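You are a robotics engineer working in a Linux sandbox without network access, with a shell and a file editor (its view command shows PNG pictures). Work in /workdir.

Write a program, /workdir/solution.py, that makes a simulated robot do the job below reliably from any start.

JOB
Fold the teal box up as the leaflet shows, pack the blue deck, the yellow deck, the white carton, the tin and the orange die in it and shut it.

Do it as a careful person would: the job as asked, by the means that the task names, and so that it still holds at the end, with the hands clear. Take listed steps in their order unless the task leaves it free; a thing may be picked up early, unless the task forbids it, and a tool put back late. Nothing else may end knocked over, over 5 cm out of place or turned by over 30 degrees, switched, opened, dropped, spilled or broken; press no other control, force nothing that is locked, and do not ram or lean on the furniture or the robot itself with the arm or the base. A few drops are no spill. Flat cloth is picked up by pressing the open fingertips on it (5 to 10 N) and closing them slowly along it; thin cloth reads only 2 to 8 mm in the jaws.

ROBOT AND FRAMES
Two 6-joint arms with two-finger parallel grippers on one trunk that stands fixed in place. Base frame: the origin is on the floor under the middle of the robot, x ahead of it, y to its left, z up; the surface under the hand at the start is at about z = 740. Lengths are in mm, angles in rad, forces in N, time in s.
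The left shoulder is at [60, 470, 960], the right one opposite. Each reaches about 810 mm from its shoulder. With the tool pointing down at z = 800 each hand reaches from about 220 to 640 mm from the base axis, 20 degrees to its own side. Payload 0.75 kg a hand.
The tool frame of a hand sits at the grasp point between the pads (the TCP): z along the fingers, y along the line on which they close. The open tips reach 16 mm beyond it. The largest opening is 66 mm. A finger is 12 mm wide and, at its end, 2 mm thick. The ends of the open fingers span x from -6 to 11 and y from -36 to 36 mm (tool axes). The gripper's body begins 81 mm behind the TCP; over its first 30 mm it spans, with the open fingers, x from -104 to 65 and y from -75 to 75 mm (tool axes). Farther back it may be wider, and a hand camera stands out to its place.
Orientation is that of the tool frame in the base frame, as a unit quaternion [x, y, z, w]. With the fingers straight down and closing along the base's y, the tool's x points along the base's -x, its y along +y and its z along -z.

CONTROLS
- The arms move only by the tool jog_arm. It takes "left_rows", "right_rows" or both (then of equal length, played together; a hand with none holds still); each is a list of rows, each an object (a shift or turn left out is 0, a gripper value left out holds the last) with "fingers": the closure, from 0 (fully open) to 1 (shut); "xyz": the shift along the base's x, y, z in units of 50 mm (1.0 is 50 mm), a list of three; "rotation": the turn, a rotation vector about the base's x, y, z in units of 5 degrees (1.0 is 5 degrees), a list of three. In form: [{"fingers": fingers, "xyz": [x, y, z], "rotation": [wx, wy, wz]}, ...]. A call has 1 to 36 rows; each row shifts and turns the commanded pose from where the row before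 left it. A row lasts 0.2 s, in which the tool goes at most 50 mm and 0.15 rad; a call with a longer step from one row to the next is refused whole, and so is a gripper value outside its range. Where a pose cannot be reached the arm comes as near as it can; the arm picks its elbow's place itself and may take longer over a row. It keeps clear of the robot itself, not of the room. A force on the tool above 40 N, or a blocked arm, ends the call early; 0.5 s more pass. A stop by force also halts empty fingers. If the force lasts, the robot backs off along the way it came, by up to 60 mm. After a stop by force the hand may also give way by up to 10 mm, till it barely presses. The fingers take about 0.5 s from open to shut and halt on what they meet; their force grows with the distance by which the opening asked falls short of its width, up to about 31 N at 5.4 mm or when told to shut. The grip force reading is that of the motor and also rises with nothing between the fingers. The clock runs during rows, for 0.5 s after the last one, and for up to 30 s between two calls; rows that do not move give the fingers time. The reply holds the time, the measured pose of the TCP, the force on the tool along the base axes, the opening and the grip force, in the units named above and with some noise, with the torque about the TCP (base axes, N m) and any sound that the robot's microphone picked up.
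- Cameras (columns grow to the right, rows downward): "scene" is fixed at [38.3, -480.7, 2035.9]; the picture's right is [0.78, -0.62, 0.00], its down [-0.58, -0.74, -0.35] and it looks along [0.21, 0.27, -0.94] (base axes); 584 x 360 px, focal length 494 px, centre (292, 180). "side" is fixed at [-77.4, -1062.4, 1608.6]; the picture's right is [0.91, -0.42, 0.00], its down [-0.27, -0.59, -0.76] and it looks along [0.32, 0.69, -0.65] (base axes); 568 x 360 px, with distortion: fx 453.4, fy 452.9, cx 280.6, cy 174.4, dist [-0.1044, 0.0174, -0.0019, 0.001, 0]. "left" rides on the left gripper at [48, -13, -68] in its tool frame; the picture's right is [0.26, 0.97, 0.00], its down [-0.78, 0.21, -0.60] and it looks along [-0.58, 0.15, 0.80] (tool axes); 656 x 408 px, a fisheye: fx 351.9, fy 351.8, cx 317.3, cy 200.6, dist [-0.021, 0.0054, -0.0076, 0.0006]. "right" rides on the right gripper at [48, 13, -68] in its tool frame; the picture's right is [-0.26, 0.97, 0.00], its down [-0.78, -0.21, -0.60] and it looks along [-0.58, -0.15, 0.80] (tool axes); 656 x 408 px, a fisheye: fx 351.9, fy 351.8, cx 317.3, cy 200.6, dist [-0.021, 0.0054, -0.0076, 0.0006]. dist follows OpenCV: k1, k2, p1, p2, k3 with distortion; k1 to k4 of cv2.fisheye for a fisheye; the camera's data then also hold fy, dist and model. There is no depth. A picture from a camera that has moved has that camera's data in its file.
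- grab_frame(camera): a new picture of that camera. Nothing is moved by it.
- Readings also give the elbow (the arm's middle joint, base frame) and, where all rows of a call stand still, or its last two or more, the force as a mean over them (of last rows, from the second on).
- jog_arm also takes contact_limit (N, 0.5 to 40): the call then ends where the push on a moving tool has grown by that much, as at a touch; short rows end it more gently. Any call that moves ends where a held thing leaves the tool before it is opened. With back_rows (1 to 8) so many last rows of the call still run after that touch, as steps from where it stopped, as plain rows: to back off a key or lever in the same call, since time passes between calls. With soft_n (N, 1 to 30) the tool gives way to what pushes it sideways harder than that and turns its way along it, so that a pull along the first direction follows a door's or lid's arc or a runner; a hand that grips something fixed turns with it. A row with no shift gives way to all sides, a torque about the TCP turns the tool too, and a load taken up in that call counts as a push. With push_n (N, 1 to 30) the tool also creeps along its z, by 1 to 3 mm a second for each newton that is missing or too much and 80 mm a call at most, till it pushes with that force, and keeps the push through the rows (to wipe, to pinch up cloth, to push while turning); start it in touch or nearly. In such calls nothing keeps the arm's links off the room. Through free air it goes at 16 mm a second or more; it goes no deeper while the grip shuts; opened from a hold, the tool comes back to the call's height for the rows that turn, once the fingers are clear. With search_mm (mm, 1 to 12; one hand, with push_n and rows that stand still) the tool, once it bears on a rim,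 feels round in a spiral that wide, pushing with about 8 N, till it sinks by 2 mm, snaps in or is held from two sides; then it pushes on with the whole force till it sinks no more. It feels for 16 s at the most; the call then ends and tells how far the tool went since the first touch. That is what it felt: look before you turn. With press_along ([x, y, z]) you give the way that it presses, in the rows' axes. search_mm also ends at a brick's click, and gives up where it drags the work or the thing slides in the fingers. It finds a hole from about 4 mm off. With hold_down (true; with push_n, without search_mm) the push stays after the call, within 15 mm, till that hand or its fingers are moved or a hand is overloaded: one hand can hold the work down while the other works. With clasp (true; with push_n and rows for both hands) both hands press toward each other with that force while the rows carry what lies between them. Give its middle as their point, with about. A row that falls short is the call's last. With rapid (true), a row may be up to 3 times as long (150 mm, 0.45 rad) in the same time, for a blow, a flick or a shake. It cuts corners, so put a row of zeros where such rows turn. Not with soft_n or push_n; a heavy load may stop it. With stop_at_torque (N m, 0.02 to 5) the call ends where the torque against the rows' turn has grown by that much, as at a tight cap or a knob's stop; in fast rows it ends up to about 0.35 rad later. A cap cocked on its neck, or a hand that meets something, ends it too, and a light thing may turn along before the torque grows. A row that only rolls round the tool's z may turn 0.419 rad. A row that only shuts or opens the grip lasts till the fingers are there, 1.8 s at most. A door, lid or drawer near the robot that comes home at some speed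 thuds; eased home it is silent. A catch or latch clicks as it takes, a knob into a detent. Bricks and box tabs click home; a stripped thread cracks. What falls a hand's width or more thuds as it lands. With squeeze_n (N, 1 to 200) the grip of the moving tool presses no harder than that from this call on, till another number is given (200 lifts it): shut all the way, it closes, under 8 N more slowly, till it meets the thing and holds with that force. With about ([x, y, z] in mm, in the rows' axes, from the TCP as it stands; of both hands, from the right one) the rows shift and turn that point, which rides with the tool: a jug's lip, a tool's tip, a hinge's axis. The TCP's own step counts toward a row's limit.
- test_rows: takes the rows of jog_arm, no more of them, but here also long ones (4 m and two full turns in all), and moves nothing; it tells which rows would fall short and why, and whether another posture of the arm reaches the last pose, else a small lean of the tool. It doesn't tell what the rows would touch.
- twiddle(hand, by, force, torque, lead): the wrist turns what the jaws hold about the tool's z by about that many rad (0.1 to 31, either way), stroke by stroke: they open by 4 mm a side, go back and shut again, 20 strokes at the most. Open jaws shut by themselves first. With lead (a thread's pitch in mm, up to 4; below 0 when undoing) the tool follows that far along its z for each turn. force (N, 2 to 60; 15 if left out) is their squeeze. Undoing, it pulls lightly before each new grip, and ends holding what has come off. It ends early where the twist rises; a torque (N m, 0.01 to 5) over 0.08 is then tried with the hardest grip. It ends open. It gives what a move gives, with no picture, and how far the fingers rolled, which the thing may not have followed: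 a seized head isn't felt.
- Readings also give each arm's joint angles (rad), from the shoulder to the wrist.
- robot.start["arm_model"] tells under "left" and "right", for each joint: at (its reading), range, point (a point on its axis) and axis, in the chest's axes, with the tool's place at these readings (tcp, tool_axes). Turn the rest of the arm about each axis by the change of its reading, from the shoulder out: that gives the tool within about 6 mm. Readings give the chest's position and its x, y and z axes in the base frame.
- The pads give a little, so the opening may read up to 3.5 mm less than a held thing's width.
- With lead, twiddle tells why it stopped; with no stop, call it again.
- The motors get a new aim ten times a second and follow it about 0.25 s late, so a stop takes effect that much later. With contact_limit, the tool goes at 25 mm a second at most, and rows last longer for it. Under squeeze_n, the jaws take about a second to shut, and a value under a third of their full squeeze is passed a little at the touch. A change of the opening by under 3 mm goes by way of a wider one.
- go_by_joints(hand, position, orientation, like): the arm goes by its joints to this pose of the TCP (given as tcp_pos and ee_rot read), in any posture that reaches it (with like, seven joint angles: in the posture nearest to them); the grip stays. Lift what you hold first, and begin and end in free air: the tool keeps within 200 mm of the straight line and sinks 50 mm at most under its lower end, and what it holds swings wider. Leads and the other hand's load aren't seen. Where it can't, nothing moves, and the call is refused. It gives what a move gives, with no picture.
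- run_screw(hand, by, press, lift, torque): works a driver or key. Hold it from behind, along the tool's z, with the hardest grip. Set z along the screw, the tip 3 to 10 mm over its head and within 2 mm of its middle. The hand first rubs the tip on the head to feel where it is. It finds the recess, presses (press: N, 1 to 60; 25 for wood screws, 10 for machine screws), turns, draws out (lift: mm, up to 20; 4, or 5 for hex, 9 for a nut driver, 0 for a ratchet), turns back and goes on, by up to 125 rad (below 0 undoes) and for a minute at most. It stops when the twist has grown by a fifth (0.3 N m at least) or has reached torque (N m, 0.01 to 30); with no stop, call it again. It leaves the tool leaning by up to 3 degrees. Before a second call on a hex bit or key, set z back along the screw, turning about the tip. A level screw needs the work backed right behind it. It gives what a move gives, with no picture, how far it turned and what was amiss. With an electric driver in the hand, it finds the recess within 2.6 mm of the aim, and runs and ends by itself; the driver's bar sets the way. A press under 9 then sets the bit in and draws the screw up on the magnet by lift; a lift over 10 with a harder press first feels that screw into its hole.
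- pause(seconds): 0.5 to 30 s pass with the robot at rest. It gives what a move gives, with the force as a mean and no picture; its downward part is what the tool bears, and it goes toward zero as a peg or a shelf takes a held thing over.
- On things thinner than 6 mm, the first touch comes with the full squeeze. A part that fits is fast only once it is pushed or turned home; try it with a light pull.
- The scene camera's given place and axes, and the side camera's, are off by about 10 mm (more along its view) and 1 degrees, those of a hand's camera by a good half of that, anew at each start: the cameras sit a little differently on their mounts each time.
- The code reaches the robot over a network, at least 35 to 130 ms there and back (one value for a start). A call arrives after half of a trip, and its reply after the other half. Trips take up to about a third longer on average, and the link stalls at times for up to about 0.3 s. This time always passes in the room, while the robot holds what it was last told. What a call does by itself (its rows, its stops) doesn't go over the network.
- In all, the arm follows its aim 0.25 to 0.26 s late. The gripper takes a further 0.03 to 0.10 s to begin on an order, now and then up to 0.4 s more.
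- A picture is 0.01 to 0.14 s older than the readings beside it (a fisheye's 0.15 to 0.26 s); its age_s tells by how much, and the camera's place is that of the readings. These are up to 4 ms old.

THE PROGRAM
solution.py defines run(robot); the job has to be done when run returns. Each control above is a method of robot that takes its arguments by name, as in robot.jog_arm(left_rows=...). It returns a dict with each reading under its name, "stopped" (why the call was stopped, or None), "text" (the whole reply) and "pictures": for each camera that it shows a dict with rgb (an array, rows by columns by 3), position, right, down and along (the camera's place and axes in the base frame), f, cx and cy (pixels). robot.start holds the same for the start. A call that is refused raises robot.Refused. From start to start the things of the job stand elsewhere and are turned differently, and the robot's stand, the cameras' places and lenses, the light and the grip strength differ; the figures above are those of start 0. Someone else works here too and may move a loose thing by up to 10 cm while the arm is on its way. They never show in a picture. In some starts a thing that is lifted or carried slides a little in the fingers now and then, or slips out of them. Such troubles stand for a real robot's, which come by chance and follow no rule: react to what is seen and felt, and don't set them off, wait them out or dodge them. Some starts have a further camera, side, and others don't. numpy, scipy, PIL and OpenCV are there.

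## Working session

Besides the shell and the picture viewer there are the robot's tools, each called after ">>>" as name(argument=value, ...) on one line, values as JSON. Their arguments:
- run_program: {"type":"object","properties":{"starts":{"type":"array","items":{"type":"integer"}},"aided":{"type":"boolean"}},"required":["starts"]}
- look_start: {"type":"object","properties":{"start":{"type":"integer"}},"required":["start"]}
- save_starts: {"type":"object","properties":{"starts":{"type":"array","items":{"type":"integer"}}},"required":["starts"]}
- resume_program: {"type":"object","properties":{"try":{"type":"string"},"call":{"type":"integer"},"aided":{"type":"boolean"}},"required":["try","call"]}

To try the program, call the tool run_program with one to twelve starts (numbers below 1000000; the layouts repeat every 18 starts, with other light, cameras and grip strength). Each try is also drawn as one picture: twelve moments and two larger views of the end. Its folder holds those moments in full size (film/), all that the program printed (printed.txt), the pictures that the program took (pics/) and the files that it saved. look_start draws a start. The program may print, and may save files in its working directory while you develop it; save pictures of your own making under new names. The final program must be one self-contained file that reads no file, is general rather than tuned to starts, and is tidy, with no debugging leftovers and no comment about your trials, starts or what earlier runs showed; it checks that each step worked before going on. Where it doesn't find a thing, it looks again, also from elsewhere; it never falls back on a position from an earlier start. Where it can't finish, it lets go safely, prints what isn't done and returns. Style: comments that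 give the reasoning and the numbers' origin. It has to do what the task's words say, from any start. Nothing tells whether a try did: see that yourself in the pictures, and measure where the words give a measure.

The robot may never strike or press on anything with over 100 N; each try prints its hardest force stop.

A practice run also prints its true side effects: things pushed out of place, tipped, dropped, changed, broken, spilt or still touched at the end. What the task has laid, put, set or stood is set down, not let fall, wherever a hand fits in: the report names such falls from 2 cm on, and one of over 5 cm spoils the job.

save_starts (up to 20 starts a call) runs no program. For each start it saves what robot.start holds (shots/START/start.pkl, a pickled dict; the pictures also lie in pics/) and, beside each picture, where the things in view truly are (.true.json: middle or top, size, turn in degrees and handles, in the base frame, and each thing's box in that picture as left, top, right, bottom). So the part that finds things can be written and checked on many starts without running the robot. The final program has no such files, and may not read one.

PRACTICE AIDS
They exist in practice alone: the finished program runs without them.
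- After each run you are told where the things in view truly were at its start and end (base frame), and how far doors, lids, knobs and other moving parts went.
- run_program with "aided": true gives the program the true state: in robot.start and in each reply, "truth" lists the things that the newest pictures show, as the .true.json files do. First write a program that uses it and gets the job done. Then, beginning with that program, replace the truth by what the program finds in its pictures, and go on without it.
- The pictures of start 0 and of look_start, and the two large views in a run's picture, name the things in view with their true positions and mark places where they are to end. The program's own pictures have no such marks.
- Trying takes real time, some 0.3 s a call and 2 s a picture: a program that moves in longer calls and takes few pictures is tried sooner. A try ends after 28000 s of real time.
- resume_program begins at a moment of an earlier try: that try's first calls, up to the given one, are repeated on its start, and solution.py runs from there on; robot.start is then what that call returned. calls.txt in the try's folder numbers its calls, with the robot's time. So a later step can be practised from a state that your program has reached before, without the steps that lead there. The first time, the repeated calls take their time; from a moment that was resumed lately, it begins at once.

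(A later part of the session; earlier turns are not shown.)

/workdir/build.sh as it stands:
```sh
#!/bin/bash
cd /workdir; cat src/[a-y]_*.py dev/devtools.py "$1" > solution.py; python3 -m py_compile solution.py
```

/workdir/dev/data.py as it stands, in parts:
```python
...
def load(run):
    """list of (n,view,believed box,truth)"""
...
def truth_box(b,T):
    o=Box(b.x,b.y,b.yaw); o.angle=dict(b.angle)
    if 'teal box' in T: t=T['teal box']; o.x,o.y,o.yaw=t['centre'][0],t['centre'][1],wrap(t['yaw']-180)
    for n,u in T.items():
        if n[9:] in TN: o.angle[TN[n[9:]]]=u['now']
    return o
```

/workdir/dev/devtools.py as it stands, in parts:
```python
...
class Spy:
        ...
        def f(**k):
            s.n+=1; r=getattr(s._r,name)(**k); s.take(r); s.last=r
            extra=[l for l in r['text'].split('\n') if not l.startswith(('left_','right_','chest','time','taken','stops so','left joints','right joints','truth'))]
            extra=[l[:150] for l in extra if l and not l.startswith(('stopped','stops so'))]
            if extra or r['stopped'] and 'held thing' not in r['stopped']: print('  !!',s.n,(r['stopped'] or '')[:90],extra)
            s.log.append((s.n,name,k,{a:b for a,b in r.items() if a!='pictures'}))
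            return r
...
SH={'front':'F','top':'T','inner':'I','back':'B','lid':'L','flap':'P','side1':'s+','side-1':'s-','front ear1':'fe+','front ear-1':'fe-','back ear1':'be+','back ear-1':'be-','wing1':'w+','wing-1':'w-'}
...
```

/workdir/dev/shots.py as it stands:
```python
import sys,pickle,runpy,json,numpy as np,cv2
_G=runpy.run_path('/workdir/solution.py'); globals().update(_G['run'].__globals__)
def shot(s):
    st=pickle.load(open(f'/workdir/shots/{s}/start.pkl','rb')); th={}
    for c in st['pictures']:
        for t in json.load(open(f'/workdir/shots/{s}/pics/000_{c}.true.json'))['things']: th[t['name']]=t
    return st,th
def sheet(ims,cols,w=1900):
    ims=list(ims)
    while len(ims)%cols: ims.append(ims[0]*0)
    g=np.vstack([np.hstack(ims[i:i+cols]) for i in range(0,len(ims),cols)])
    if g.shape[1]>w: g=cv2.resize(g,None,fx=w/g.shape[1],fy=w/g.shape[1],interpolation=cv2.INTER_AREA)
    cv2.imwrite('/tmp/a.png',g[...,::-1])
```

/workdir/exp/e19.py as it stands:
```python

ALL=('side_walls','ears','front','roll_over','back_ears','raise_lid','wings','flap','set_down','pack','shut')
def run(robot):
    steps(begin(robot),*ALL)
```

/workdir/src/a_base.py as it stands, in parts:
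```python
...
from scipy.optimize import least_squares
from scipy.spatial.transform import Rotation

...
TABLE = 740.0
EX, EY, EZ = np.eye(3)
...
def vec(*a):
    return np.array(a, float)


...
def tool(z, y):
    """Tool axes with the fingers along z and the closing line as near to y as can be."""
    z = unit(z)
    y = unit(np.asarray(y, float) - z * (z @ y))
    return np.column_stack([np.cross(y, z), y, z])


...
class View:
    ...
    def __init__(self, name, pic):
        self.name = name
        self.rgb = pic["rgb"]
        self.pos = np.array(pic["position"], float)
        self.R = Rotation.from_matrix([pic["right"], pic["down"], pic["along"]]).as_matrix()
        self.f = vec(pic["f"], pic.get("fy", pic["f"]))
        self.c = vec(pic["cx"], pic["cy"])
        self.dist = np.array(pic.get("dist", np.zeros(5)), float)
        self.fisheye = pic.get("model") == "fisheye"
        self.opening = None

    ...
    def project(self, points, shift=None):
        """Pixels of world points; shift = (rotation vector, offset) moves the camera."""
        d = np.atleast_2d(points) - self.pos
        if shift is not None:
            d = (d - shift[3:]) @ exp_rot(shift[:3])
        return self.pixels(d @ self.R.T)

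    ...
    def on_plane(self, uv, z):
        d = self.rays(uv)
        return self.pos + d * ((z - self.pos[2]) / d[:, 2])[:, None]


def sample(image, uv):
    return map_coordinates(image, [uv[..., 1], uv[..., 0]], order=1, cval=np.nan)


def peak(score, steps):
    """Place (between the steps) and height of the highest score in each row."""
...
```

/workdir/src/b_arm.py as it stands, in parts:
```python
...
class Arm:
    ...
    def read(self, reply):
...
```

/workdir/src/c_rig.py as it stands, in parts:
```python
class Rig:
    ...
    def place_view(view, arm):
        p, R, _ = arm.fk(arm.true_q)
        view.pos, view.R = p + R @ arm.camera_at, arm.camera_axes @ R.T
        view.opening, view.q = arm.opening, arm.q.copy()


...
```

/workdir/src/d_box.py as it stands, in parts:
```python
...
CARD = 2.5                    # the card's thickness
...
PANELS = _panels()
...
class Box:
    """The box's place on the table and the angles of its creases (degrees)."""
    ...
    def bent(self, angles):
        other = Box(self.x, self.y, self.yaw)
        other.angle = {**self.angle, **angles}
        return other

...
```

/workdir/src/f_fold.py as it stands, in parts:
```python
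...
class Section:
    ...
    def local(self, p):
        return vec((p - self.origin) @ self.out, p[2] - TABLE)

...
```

View /tmp/a.png

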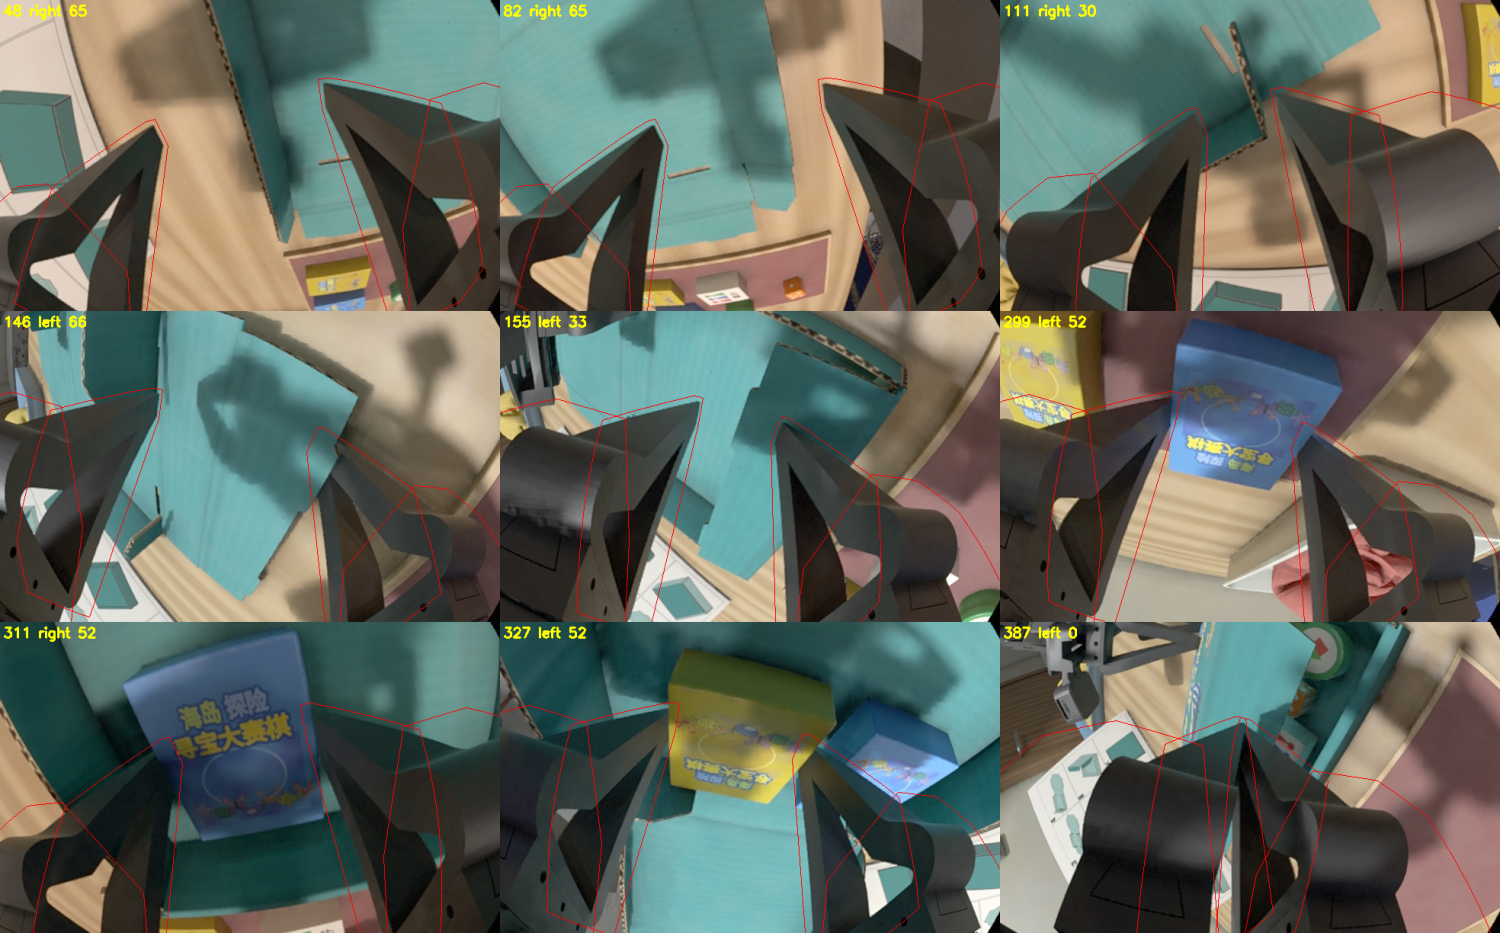

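```bash
cd /workdir; cat > src/e_see.py <<'E'


# ---------------------------------------------------------------- seeing

# Two hulls round a finger, from its tip: tool x, distance from the pad, tool z.
FINGER = ([(6.5, -1, 1.5), (-6.5, -1, 1.5), (6.5, 3, 1.5), (-22, 0, -75), (14, 21, -40), (20, 0, -80), (-22, 20, -75)],
          [(x, *yz) for x in (-22, 20) for yz in ((12, -48), (31, -46), (43, -57), (50, -100), (3, -100))])


def disc(radius):
    return cv2.getStructuringElement(cv2.MORPH_ELLIPSE, (2 * radius + 1,) * 2)


def opened(mask, radius):
    return cv2.morphologyEx(mask.astype(np.uint8), cv2.MORPH_OPEN, disc(radius)) > 0


def grown(mask, radius):
    return cv2.dilate(mask.astype(np.uint8), disc(radius)) > 0


class Sight:
    """A picture's colours. Ratios of the channels are the same in light and shadow: green is
    log(G / R), blue is log(B / G). A colour cast shifts them by about 0.1."""

    def __init__(self, view):
        self.view = view
        smooth = cv2.GaussianBlur(view.rgb.astype(np.float32), (0, 0), 0.8)
        self.light = smooth.max(2)
        self.green, self.blue = np.moveaxis(np.diff(np.log(smooth + 8), axis=2), 2, 0)
        self.tealness = self.green - 1.5 * np.maximum(np.abs(self.blue - 0.03) - 0.17, 0)
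        grey = (np.abs(self.green - 0.03) < 0.2) & (np.abs(self.blue - 0.05) < 0.2)
        self.fingers = np.zeros(self.light.shape, np.uint8)
        for side in (-1, 1) if view.tips is not None else ():
            for hull in FINGER:
                corners = (np.array(hull) + [0, view.opening / 2, 0]) * [1, side, 1] @ view.tool.T + view.tips
                points = np.linspace(corners[:, None], corners[None], 8).reshape(-1, 3)
                cv2.fillConvexPoly(self.fingers, cv2.convexHull(view.project(points).astype(np.int32)), 1)
        self.teal = (self.tealness > 0.33) & (self.fingers == 0)
        # The arms are dark and grey, and so is what lies beyond the table.
        self.hidden = (self.fingers > 0) | grown(opened(grey & (self.light < 95), 4), 3)

    def at(self, mask, uv, outside=False):
        u, v = np.round(np.moveaxis(uv, -1, 0)).astype(int)
        inside = (u > 1) & (v > 1) & (u < mask.shape[1] - 2) & (v < mask.shape[0] - 2)
        return np.where(inside, mask[v * inside, u * inside], outside)

    def edges(self, level, strength):
        """Where the level drops most steeply, and in which direction."""
        du, dv = (cv2.Sobel(cv2.GaussianBlur(level, (0, 0), 0.7), cv2.CV_32F, *d) / 8 for d in ((1, 0), (0, 1)))
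        ridge = cv2.Canny(*((d * 100 / strength).astype(np.int16) for d in (du, dv)), 60, 100, L2gradient=True)
        v, u = np.nonzero((ridge > 0) & ~self.hidden)
        slope = np.hypot(du, dv)
        normals = -np.column_stack([du[v, u], dv[v, u]]) / slope[v, u, None]
        uv, steps = np.column_stack([u, v]), vec(-1, 0, 1)
        at = peak(np.nan_to_num(sample(slope, uv[:, None] + normals[:, None] * steps[:, None])), steps)[0]
        return uv + normals * at[:, None], normals


class Outline:
    """Points along the panels' edges, and the means to tell which of them a camera sees."""

    def __init__(self):
        self.names = list(PANELS)
        shapes = [np.array(p[3], float) for p in PANELS.values()]
        self.sides, rows = [], []
        for k, shape in enumerate(shapes):
            d = np.roll(shape, -1, 0) - shape
            normals = np.column_stack([-d[:, 1], d[:, 0]]) / np.linalg.norm(d, axis=1)[:, None]
            self.sides.append((normals.T, (normals * shape).sum(1)))
            for corner, side, n in zip(shape, d, normals):
                count = max(round(np.linalg.norm(side) / 5), 1)
                for p in corner + side * (np.arange(count)[:, None] + 0.5) / count:
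                    crease = any(j != k and cv2.pointPolygonTest(other.astype(np.float32), tuple(p + 0.3 * n), False) > 0
                                 and (PANELS[self.names[j]][0] == self.names[k] or PANELS[self.names[k]][0] == self.names[j])
                                 for j, other in enumerate(shapes))
                    tab = 3.0 * (abs(p[1] - 171) < 0.1 and 35 < abs(p[0]) < 69)
                    rows.append([k, p[0], p[1] + tab, 0, *n, 0, not crease, np.linalg.norm(side) / count])
        rows = np.array(rows)
        self.owner, self.points, self.normals = rows[:, 0].astype(int), rows[:, 1:4], rows[:, 4:7]
        self.cut, self.length = rows[:, 7] > 0, rows[:, 8]
        self.moves = np.eye(len(shapes), dtype=bool)     # [panel, crease that carries it]
        for k, name in enumerate(self.names[1:], 1):
            self.moves[k] |= self.moves[self.names.index(PANELS[name][0])]

    def depth(self, frames, eye, points):
        """How far beyond each point the ray from the eye first meets card (below 0: before it)."""
        nearest = np.full(len(points), np.inf)
        for (R, t), (normals, offsets) in zip(frames, self.sides):
            start, d = (eye - t) @ R, (points - eye) @ R
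            s = -start[2] / (d[:, 2] + 1e-12)
            hit = (s > 0) & np.all((start[:2] + s[:, None] * d[:, :2]) @ normals < offsets, axis=1)
            nearest = np.where(hit, np.minimum(nearest, s), nearest)
        return (nearest - 1) * np.linalg.norm(points - eye, axis=1)

    def borders(self, frames, eye):
        """Where teal is to end as seen from the eye: at the box's silhouette, and on both sides of
        the brown cut edges. Gives the places, the way out of the teal, the panels and lengths."""
        R, t = (np.array(a)[self.owner] for a in zip(*frames))
        p, n = np.einsum("nij,nj->ni", R, self.points) + t, np.einsum("nij,nj->ni", R, self.normals)
        distance = np.linalg.norm(p - eye, axis=1)
        across = np.cross(np.cross(n, R[:, :, 2]), (p - eye) / distance[:, None])
        slant = np.linalg.norm(across, axis=1)
        across /= slant[:, None] + 1e-9
        half = CARD / 2 * np.where(self.cut, np.abs((across * R[:, :, 2]).sum(1)), 1)[:, None]
        brown = self.cut & (((eye - p) * n).sum(1) > 0) & (half[:, 0] > distance / 600)
        free, one, other = self.depth(frames, eye, np.vstack([p, p + (half + 1.5) * across, p - (half + 1.5) * across])).reshape(3, -1)
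        parts = []
        for s, this, that in ((1, one, other), (-1, other, one)):
            ok = (free > -4) & (this < np.inf) & (brown | (that == np.inf)) & (p[:, 2] > TABLE - 2) & (slant > 0.2)
            parts.append(((p + s * np.where(brown, 1, -1)[:, None] * half * across)[ok], -s * across[ok],
                          self.owner[ok], (self.length * slant / distance)[ok]))
        return [np.concatenate(a) for a in zip(*parts)]


OUTLINE = Outline()
CREASES = OUTLINE.names[1:]


class BoxFit:
    """Lays the box's model over the teal borders of a picture. The unknowns are x, y and yaw,
    the camera's error in height and lean, and the creases' angles (mm and degrees)."""

    def __init__(self, sight, box, spread):
        self.sight, self.view, self.spread = sight, sight.view, spread
        self.guess = np.r_[box.x, box.y, box.yaw, 0, 0, 0, [box.angle[n] for n in CREASES]]
        self.pivot = box.at(0, 0) if self.view.tips is None else self.view.tips
        uv, normals = sight.edges(np.clip(sight.tealness, -0.1, 0.6), 0.05)
        ok = sight.at(sight.teal, uv - 2.5 * normals) & ~sight.at(sight.teal, uv + 0.8 * normals) | (
            sight.at(sight.teal, uv - 2.5 * normals) & (sight.at(sight.tealness, uv + 1.5 * normals) < 0.38))
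        self.uv, self.normals = uv[ok], normals[ok]
        self.trees = {}

    @staticmethod
    def box(x):
        return Box(*x[:3]).bent(dict(zip(CREASES, x[6:])))

    def match(self, x, reach):
        """For each border of the model: its distance from the picture's nearest border that
        faces the same way, how that changes with the unknowns, its length and its panel."""
        frames = list(self.box(x).frames().values())
        p, out, owner, length = OUTLINE.borders(frames, self.view.pos)
        q = p + np.cross(np.radians([x[4], x[5], 0]), p - self.pivot) + x[3] * EZ
        uv = self.view.project(q)
        ok = ~self.sight.at(self.sight.hidden, uv, True)
        p, q, uv, out, owner, length = (a[ok] for a in (p, q, uv, out, owner, length))
        lens = np.stack([self.view.project(q + e) - uv for e in np.eye(3)], 2)
        normals = np.einsum("nij,nj->ni", lens, out)
        normals /= np.linalg.norm(normals, axis=1)[:, None] + 1e-9
        if reach not in self.trees:
            self.trees[reach] = cKDTree(np.hstack([self.uv, 1.6 * reach * self.normals]))
        far, k = self.trees[reach].query(np.hstack([uv, 1.6 * reach * normals]))
        pull = np.einsum("ni,nij->nj", normals, lens)
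        J = np.zeros((len(p), len(x)))
        J[:, [0, 1, 3]] = pull
        J[:, 2] = np.radians(np.cross(p - [x[0], x[1], 0], pull)[:, 2])
        J[:, 4:6] = np.radians(np.cross(p - self.pivot, pull)[:, :2])
        for j, name in enumerate(CREASES, 1):
            (R, t), (_, point, axis, _) = frames[j], PANELS[name]
            J[:, 5 + j] = np.radians(np.cross(p - R @ vec(*point, 0) - t, pull) @ (R @ axis)) * OUTLINE.moves[owner, j]
        return ((uv - self.uv[k]) * normals).sum(1), far, J, length * self.view.f[0], owner

    def settle(self, x, reaches):
        for reach in reaches:
            error, far, J, length, _ = self.match(x, reach)
            # Neighbouring points err alike, so each 40 px of border count as one measurement.
            weight = (far < 1.3 * reach) * length / 40 / ((0.25 * reach) ** 2 + error ** 2)
            self.information = J.T @ (J * weight[:, None]) + np.diag(self.spread ** -2.0)
            x = x - np.linalg.solve(self.information, J.T @ (weight * error) + (x - self.guess) / self.spread ** 2)
        return x

    def score(self, x):
        """Pixels of border that are found less those that are missed, less a fine for unlikely values."""
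        error, far, _, length, _ = self.match(x, 5)
        found = (far < 6) / (1 + (error / 2.5) ** 4)
        return length @ (1.6 * found - 0.6) - 12 * np.sum(((x - self.guess) / self.spread) ** 2)

    def solve(self):
        coarse, fine = (40, 28, 20, 14, 10, 7, 5), (14, 10, 7, 5, 5)
        scatter = np.random.default_rng(0).normal(size=(int(min(self.spread[0], 24)), len(self.guess)))
        starts = [self.guess] + list(self.guess + scatter * self.spread * (np.arange(len(self.guess)) < 3))
        x = max([self.settle(self.guess, fine)] + [self.settle(s, coarse) for s in starts], key=self.score)
        for k in 6 + np.argsort(-self.spread[6:])[:np.sum(self.spread[6:] > 5)]:
            angles = self.guess[k] + np.arange(-2.5 * self.spread[k], 2.5 * self.spread[k] + 1, 10)
            tries = [self.settle(np.r_[x[:k], a, x[k + 1:]], (20, *fine)) for a in angles if -10 < a < 150 and abs(a - x[k]) > 5]
            x = max([x] + tries, key=self.score)
        x = self.settle(x, (5, 4, 3, 3))
        error, far, _, length, owner = self.match(x, 5)
        found = (far < 6) & (np.abs(error) < 3)
        self.found, self.shown = (dict(zip(PANELS, np.bincount(owner, length * w, len(PANELS)))) for w in (found, 1))
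        self.share = length @ found / (length.sum() + 1e-9)
        self.x, self.doubt = x, np.sqrt(np.diag(np.linalg.inv(self.information)))
        return self
E
sed -i 's/^from scipy.spatial.transform import Rotation/from scipy.spatial import cKDTree\nfrom scipy.spatial.transform import Rotation/; s/        self.opening = None$/        self.opening = self.tips = self.tool = None/' src/a_base.py
sed -i 's/        view.opening, view.q = arm.opening, arm.q.copy()/        view.opening, view.q, view.tips, view.tool = arm.opening, arm.q.copy(), p, R/' src/c_rig.py
./build.sh exp/e19.py
cat >> dev/data.py <<'E'
def draw(fit,x,txt=''):
    v=fit.view; im=(255*(v.rgb/255.)**.7).astype(np.uint8).copy(); im[fit.sight.hidden]//=2
    for u in fit.uv.round().astype(int): im[min(u[1],im.shape[0]-1),min(u[0],im.shape[1]-1)]=(255,255,0)
    p,out,owner,length=OUTLINE.borders(list(fit.box(x).frames().values()),v.pos)
    q=p+np.cross(np.radians([x[4],x[5],0]),p-fit.pivot)+x[3]*EZ
    for u in v.project(q): cv2.circle(im,tuple(u.round().astype(int).tolist()),1,(255,0,0),-1)
    cv2.putText(im,txt,(4,20),0,.6,(255,255,255),2); return cv2.resize(im,(656,408))
def spread(xy=3,yaw=1.5,rest=2.5,**k):
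    return np.r_[xy,xy,yaw,2.5,.5,.5,[k.get(n,rest) for n in CREASES]].astype(float)
E
python3 - <<'E'
exec(open('/workdir/dev/data.py').read())
import time
ims=[]
for n,v,b,T in load('040_start2')[:12]:
    t=truth_box(b,T); t0=time.time(); f=BoxFit(Sight(v),t,spread()).solve()
    d=f.x-f.guess
    print(n,'%.1fs'%(time.time()-t0),'share %.2f px %d'%(f.share,sum(f.found.values())),d[:6].round(1),f.doubt[:6].round(1),{SH[c]:round(e,1) for c,e in zip(CREASES,d[6:]) if abs(e)>1})
    ims.append(draw(f,f.x,str(n)))
sheet(ims,3)
E
```

```text
36 0.2s share 1.00 px 595 [ 0.8  2.  -0.3 -2.6 -0.2 -0.1] [0.8 1.8 0.2 1.7 0.4 0.5] {'s+': np.float64(1.7)}
48 0.2s share 0.92 px 517 [ 0.4 -0.5  0.4 -0.8 -0.1 -0. ] [0.9 2.3 0.2 1.9 0.4 0.5] {}
57 0.2s share 0.98 px 619 [ 1.1 -0.7 -0.1 -1.8 -0.3 -0. ] [1.4 1.9 0.3 1.2 0.3 0.3] {}
72 0.2s share 1.00 px 638 [ 0.7  1.7  0.  -2.5 -0.1 -0.1] [0.8 1.7 0.2 1.7 0.4 0.4] {}
82 0.2s share 0.90 px 558 [ 1.   0.9  0.  -1.4  0.   0.1] [0.7 2.2 0.2 1.5 0.4 0.4] {'s-': np.float64(1.2)}
94 0.2s share 0.96 px 560 [-0.2  0.4  0.2 -0.8  0.   0.2] [0.8 2.3 0.2 1.7 0.5 0.4] {}
102 0.2s share 0.96 px 599 [ 1.4 -0.4  0.1 -1.4 -0.2 -0. ] [1.3 1.9 0.3 1.5 0.3 0.3] {}
111 0.2s share 0.76 px 499 [-1.4  1.5  0.3  0.2  0.1  0. ] [1.4 0.9 0.5 1.5 0.4 0.5] {'s+': np.float64(1.3)}
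119 0.2s share 0.85 px 643 [-1.2  2.   0.   2.1 -0.2  0.1] [1.2 0.8 0.3 1.7 0.5 0.5] {'w+': np.float64(-2.2)}
127 0.2s share 0.95 px 866 [ 1.4  2.6  0.6 -0.9 -0.3  0.5] [0.6 0.6 0.2 1.5 0.4 0.3] {'w+': np.float64(-1.7), 'w-': np.float64(1.4)}
135 0.2s share 0.67 px 1147 [-0.1  2.1  0.2 -0.7  0.   0.4] [0.5 0.3 0.2 0.9 0.3 0.3] {'s+': np.float64(2.7)}
141 0.2s share 1.00 px 134 [ 2.4 -0.   0.4 -0.3  0.  -0. ] [1.6 3.  0.5 2.5 0.5 0.5] {'s-': np.float64(1.2)}
```

View /tmp/a.png

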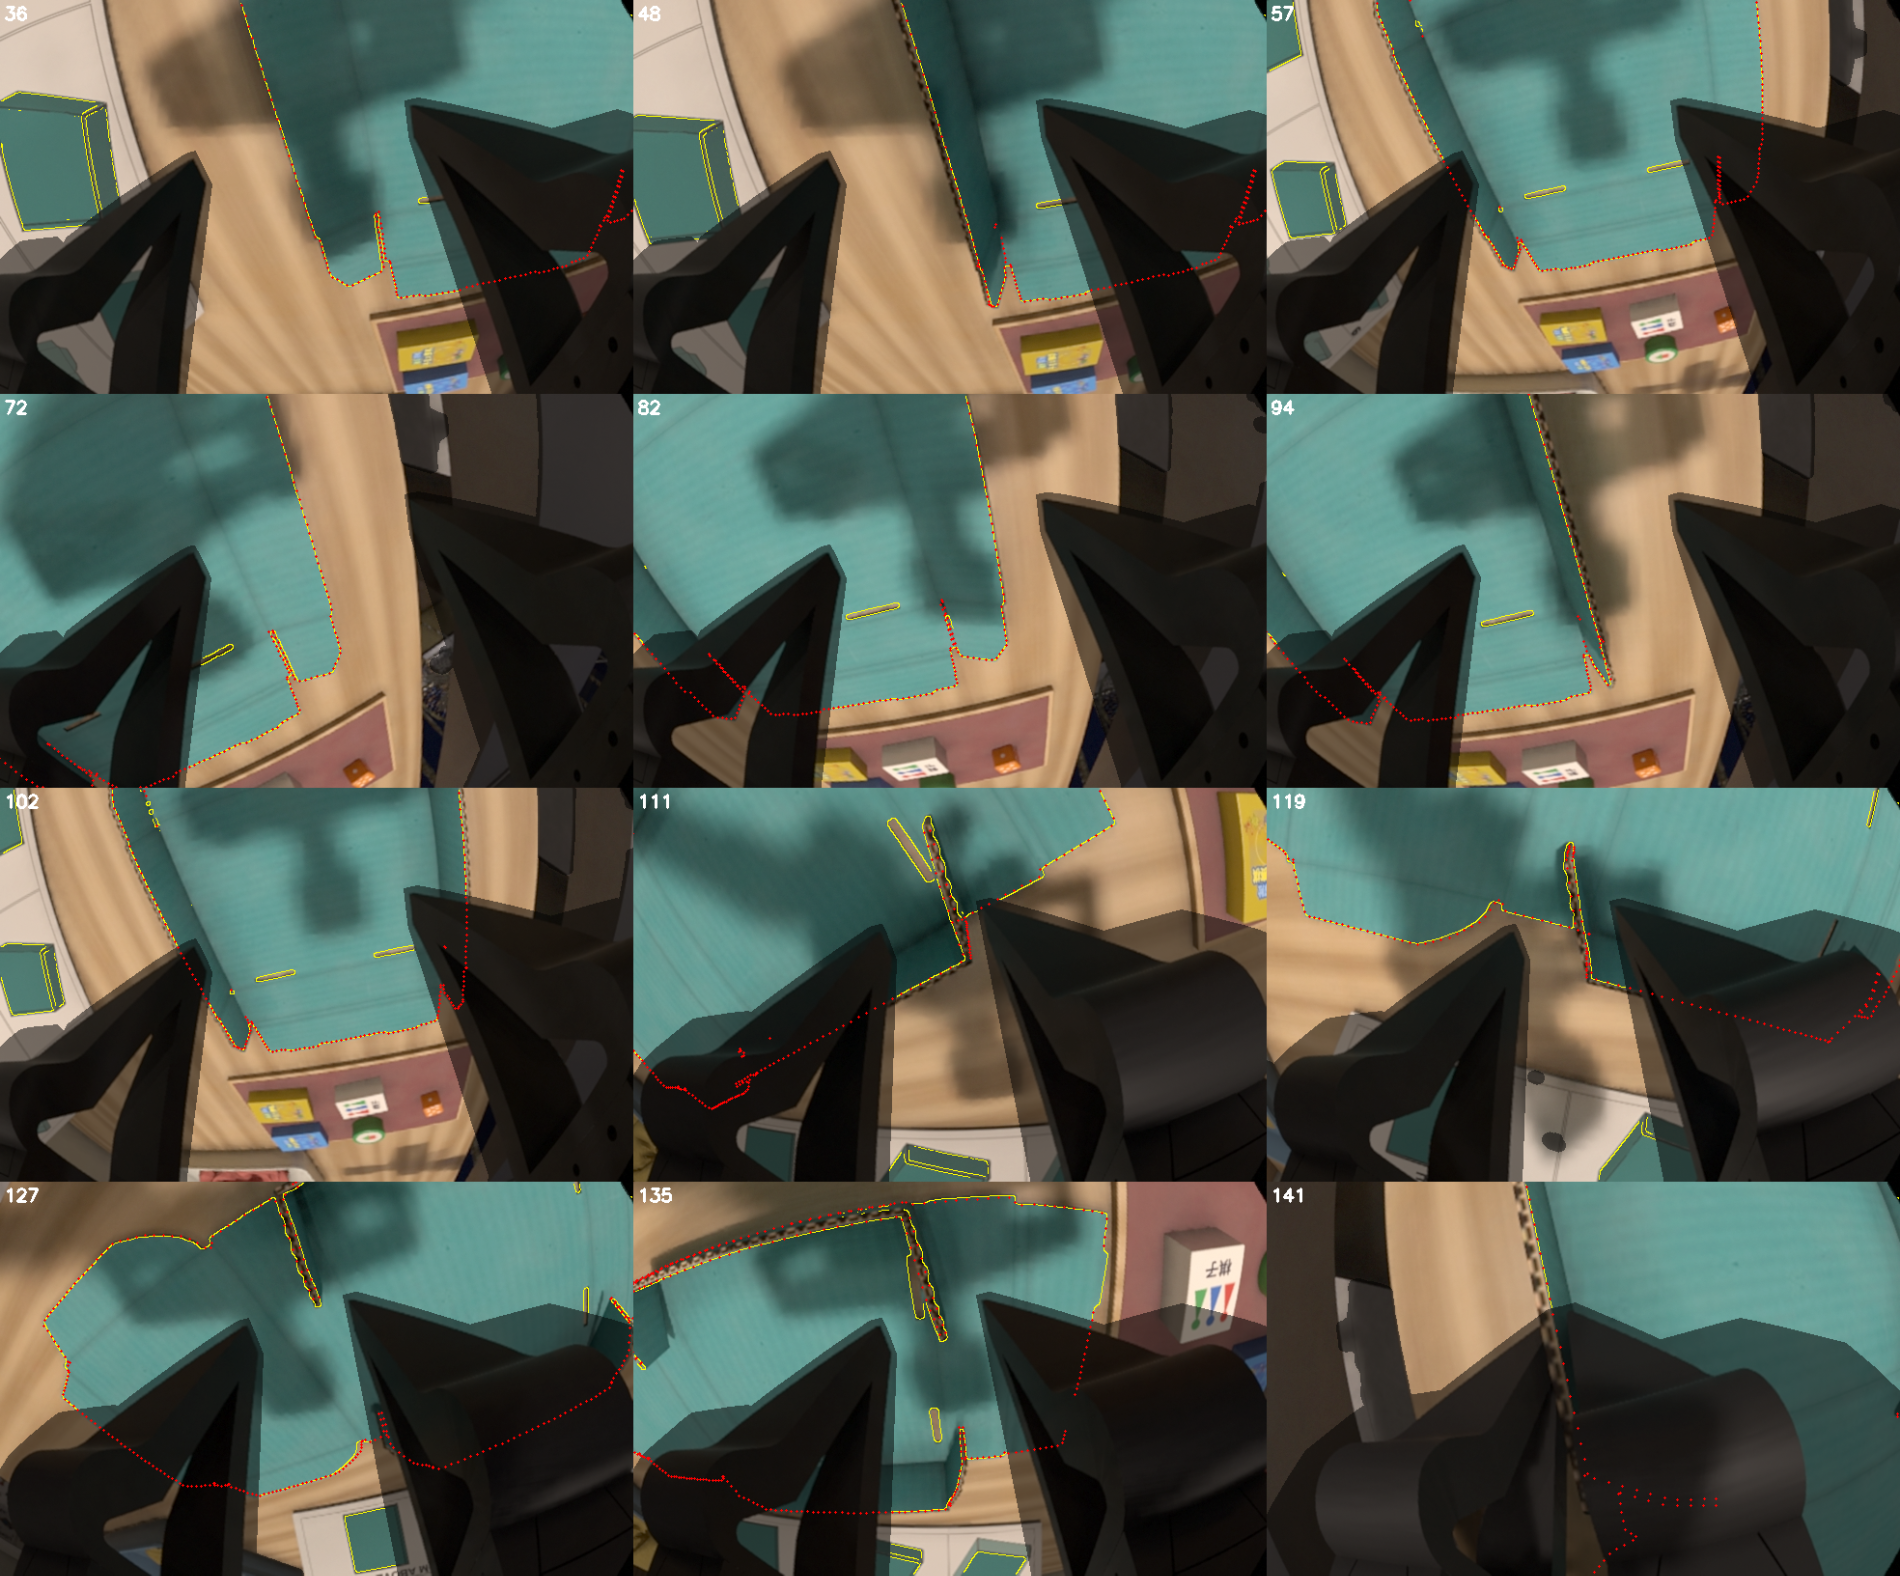

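```bash
cd /workdir; python3 - <<'E'
exec(open('/workdir/dev/data.py').read())
P=[];W=[]
for r in ('040_start0','040_start2','040_start7','040_start9'):
  for n,v,b,T in load(r):
    if v.tips[2]<795 or b.angle['front']>5 or T.get('teal box',{}).get('tilt',0)>1: continue
    t=truth_box(b,T); f=BoxFit(Sight(v),t,spread()).solve()
    if f.share<.7 or f.doubt[:2].max()>1.5: continue
    x=f.x; q=v.on_plane(f.uv,742.5+x[3]); q=q-np.cross(np.radians([x[4],x[5],0]),q-f.pivot)
    q=v.pos+(q-v.pos)*((742.5+x[3]-v.pos[2])/(q[:,2]-v.pos[2]))[:,None]
    l=f.box(x).local(q); P.append(l[:,:2])
P=np.vstack(P); P[:,0]=np.abs(P[:,0])
im=np.zeros((1500,620,3),np.uint8)
def px(p): return (np.c_[p[:,0]*4+10,(180-p[:,1])*3]).round().astype(int)
for s in PANELS.values(): cv2.polylines(im,[px(np.array(s[3],float))],True,(255,0,0),1)
u=px(P); ok=(u[:,0]<620)&(u[:,1]>=0)&(u[:,1]<1500); im[u[ok,1],u[ok,0]]=255
sheet([im[:750],im[750:]],2)
s=P[(P[:,0]>25)&(P[:,0]<75)&(P[:,1]>66)&(P[:,1]<79)]
print(np.percentile(s[:,0],[1,3,97,99]),np.histogram(s[:,1],np.arange(68,80,.5)))
E
```

```text
[32.8 34.7 71.7 73.7] (array([ 42,  16,  13,  15,  35,  68, 108,  44,  57, 178,  63,  87, 219,  55,  46,  49, 105,  70,  52, 125, 218, 122,   0]), array([68. , 68.5, 69. , 69.5, 70. , 70.5, 71. , 71.5, 72. , 72.5, 73. , 73.5, 74. , 74.5, 75. , 75.5, 76. , 76.5, 77. , 77.5, 78. , 78.5, 79. , 79.5]))
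```

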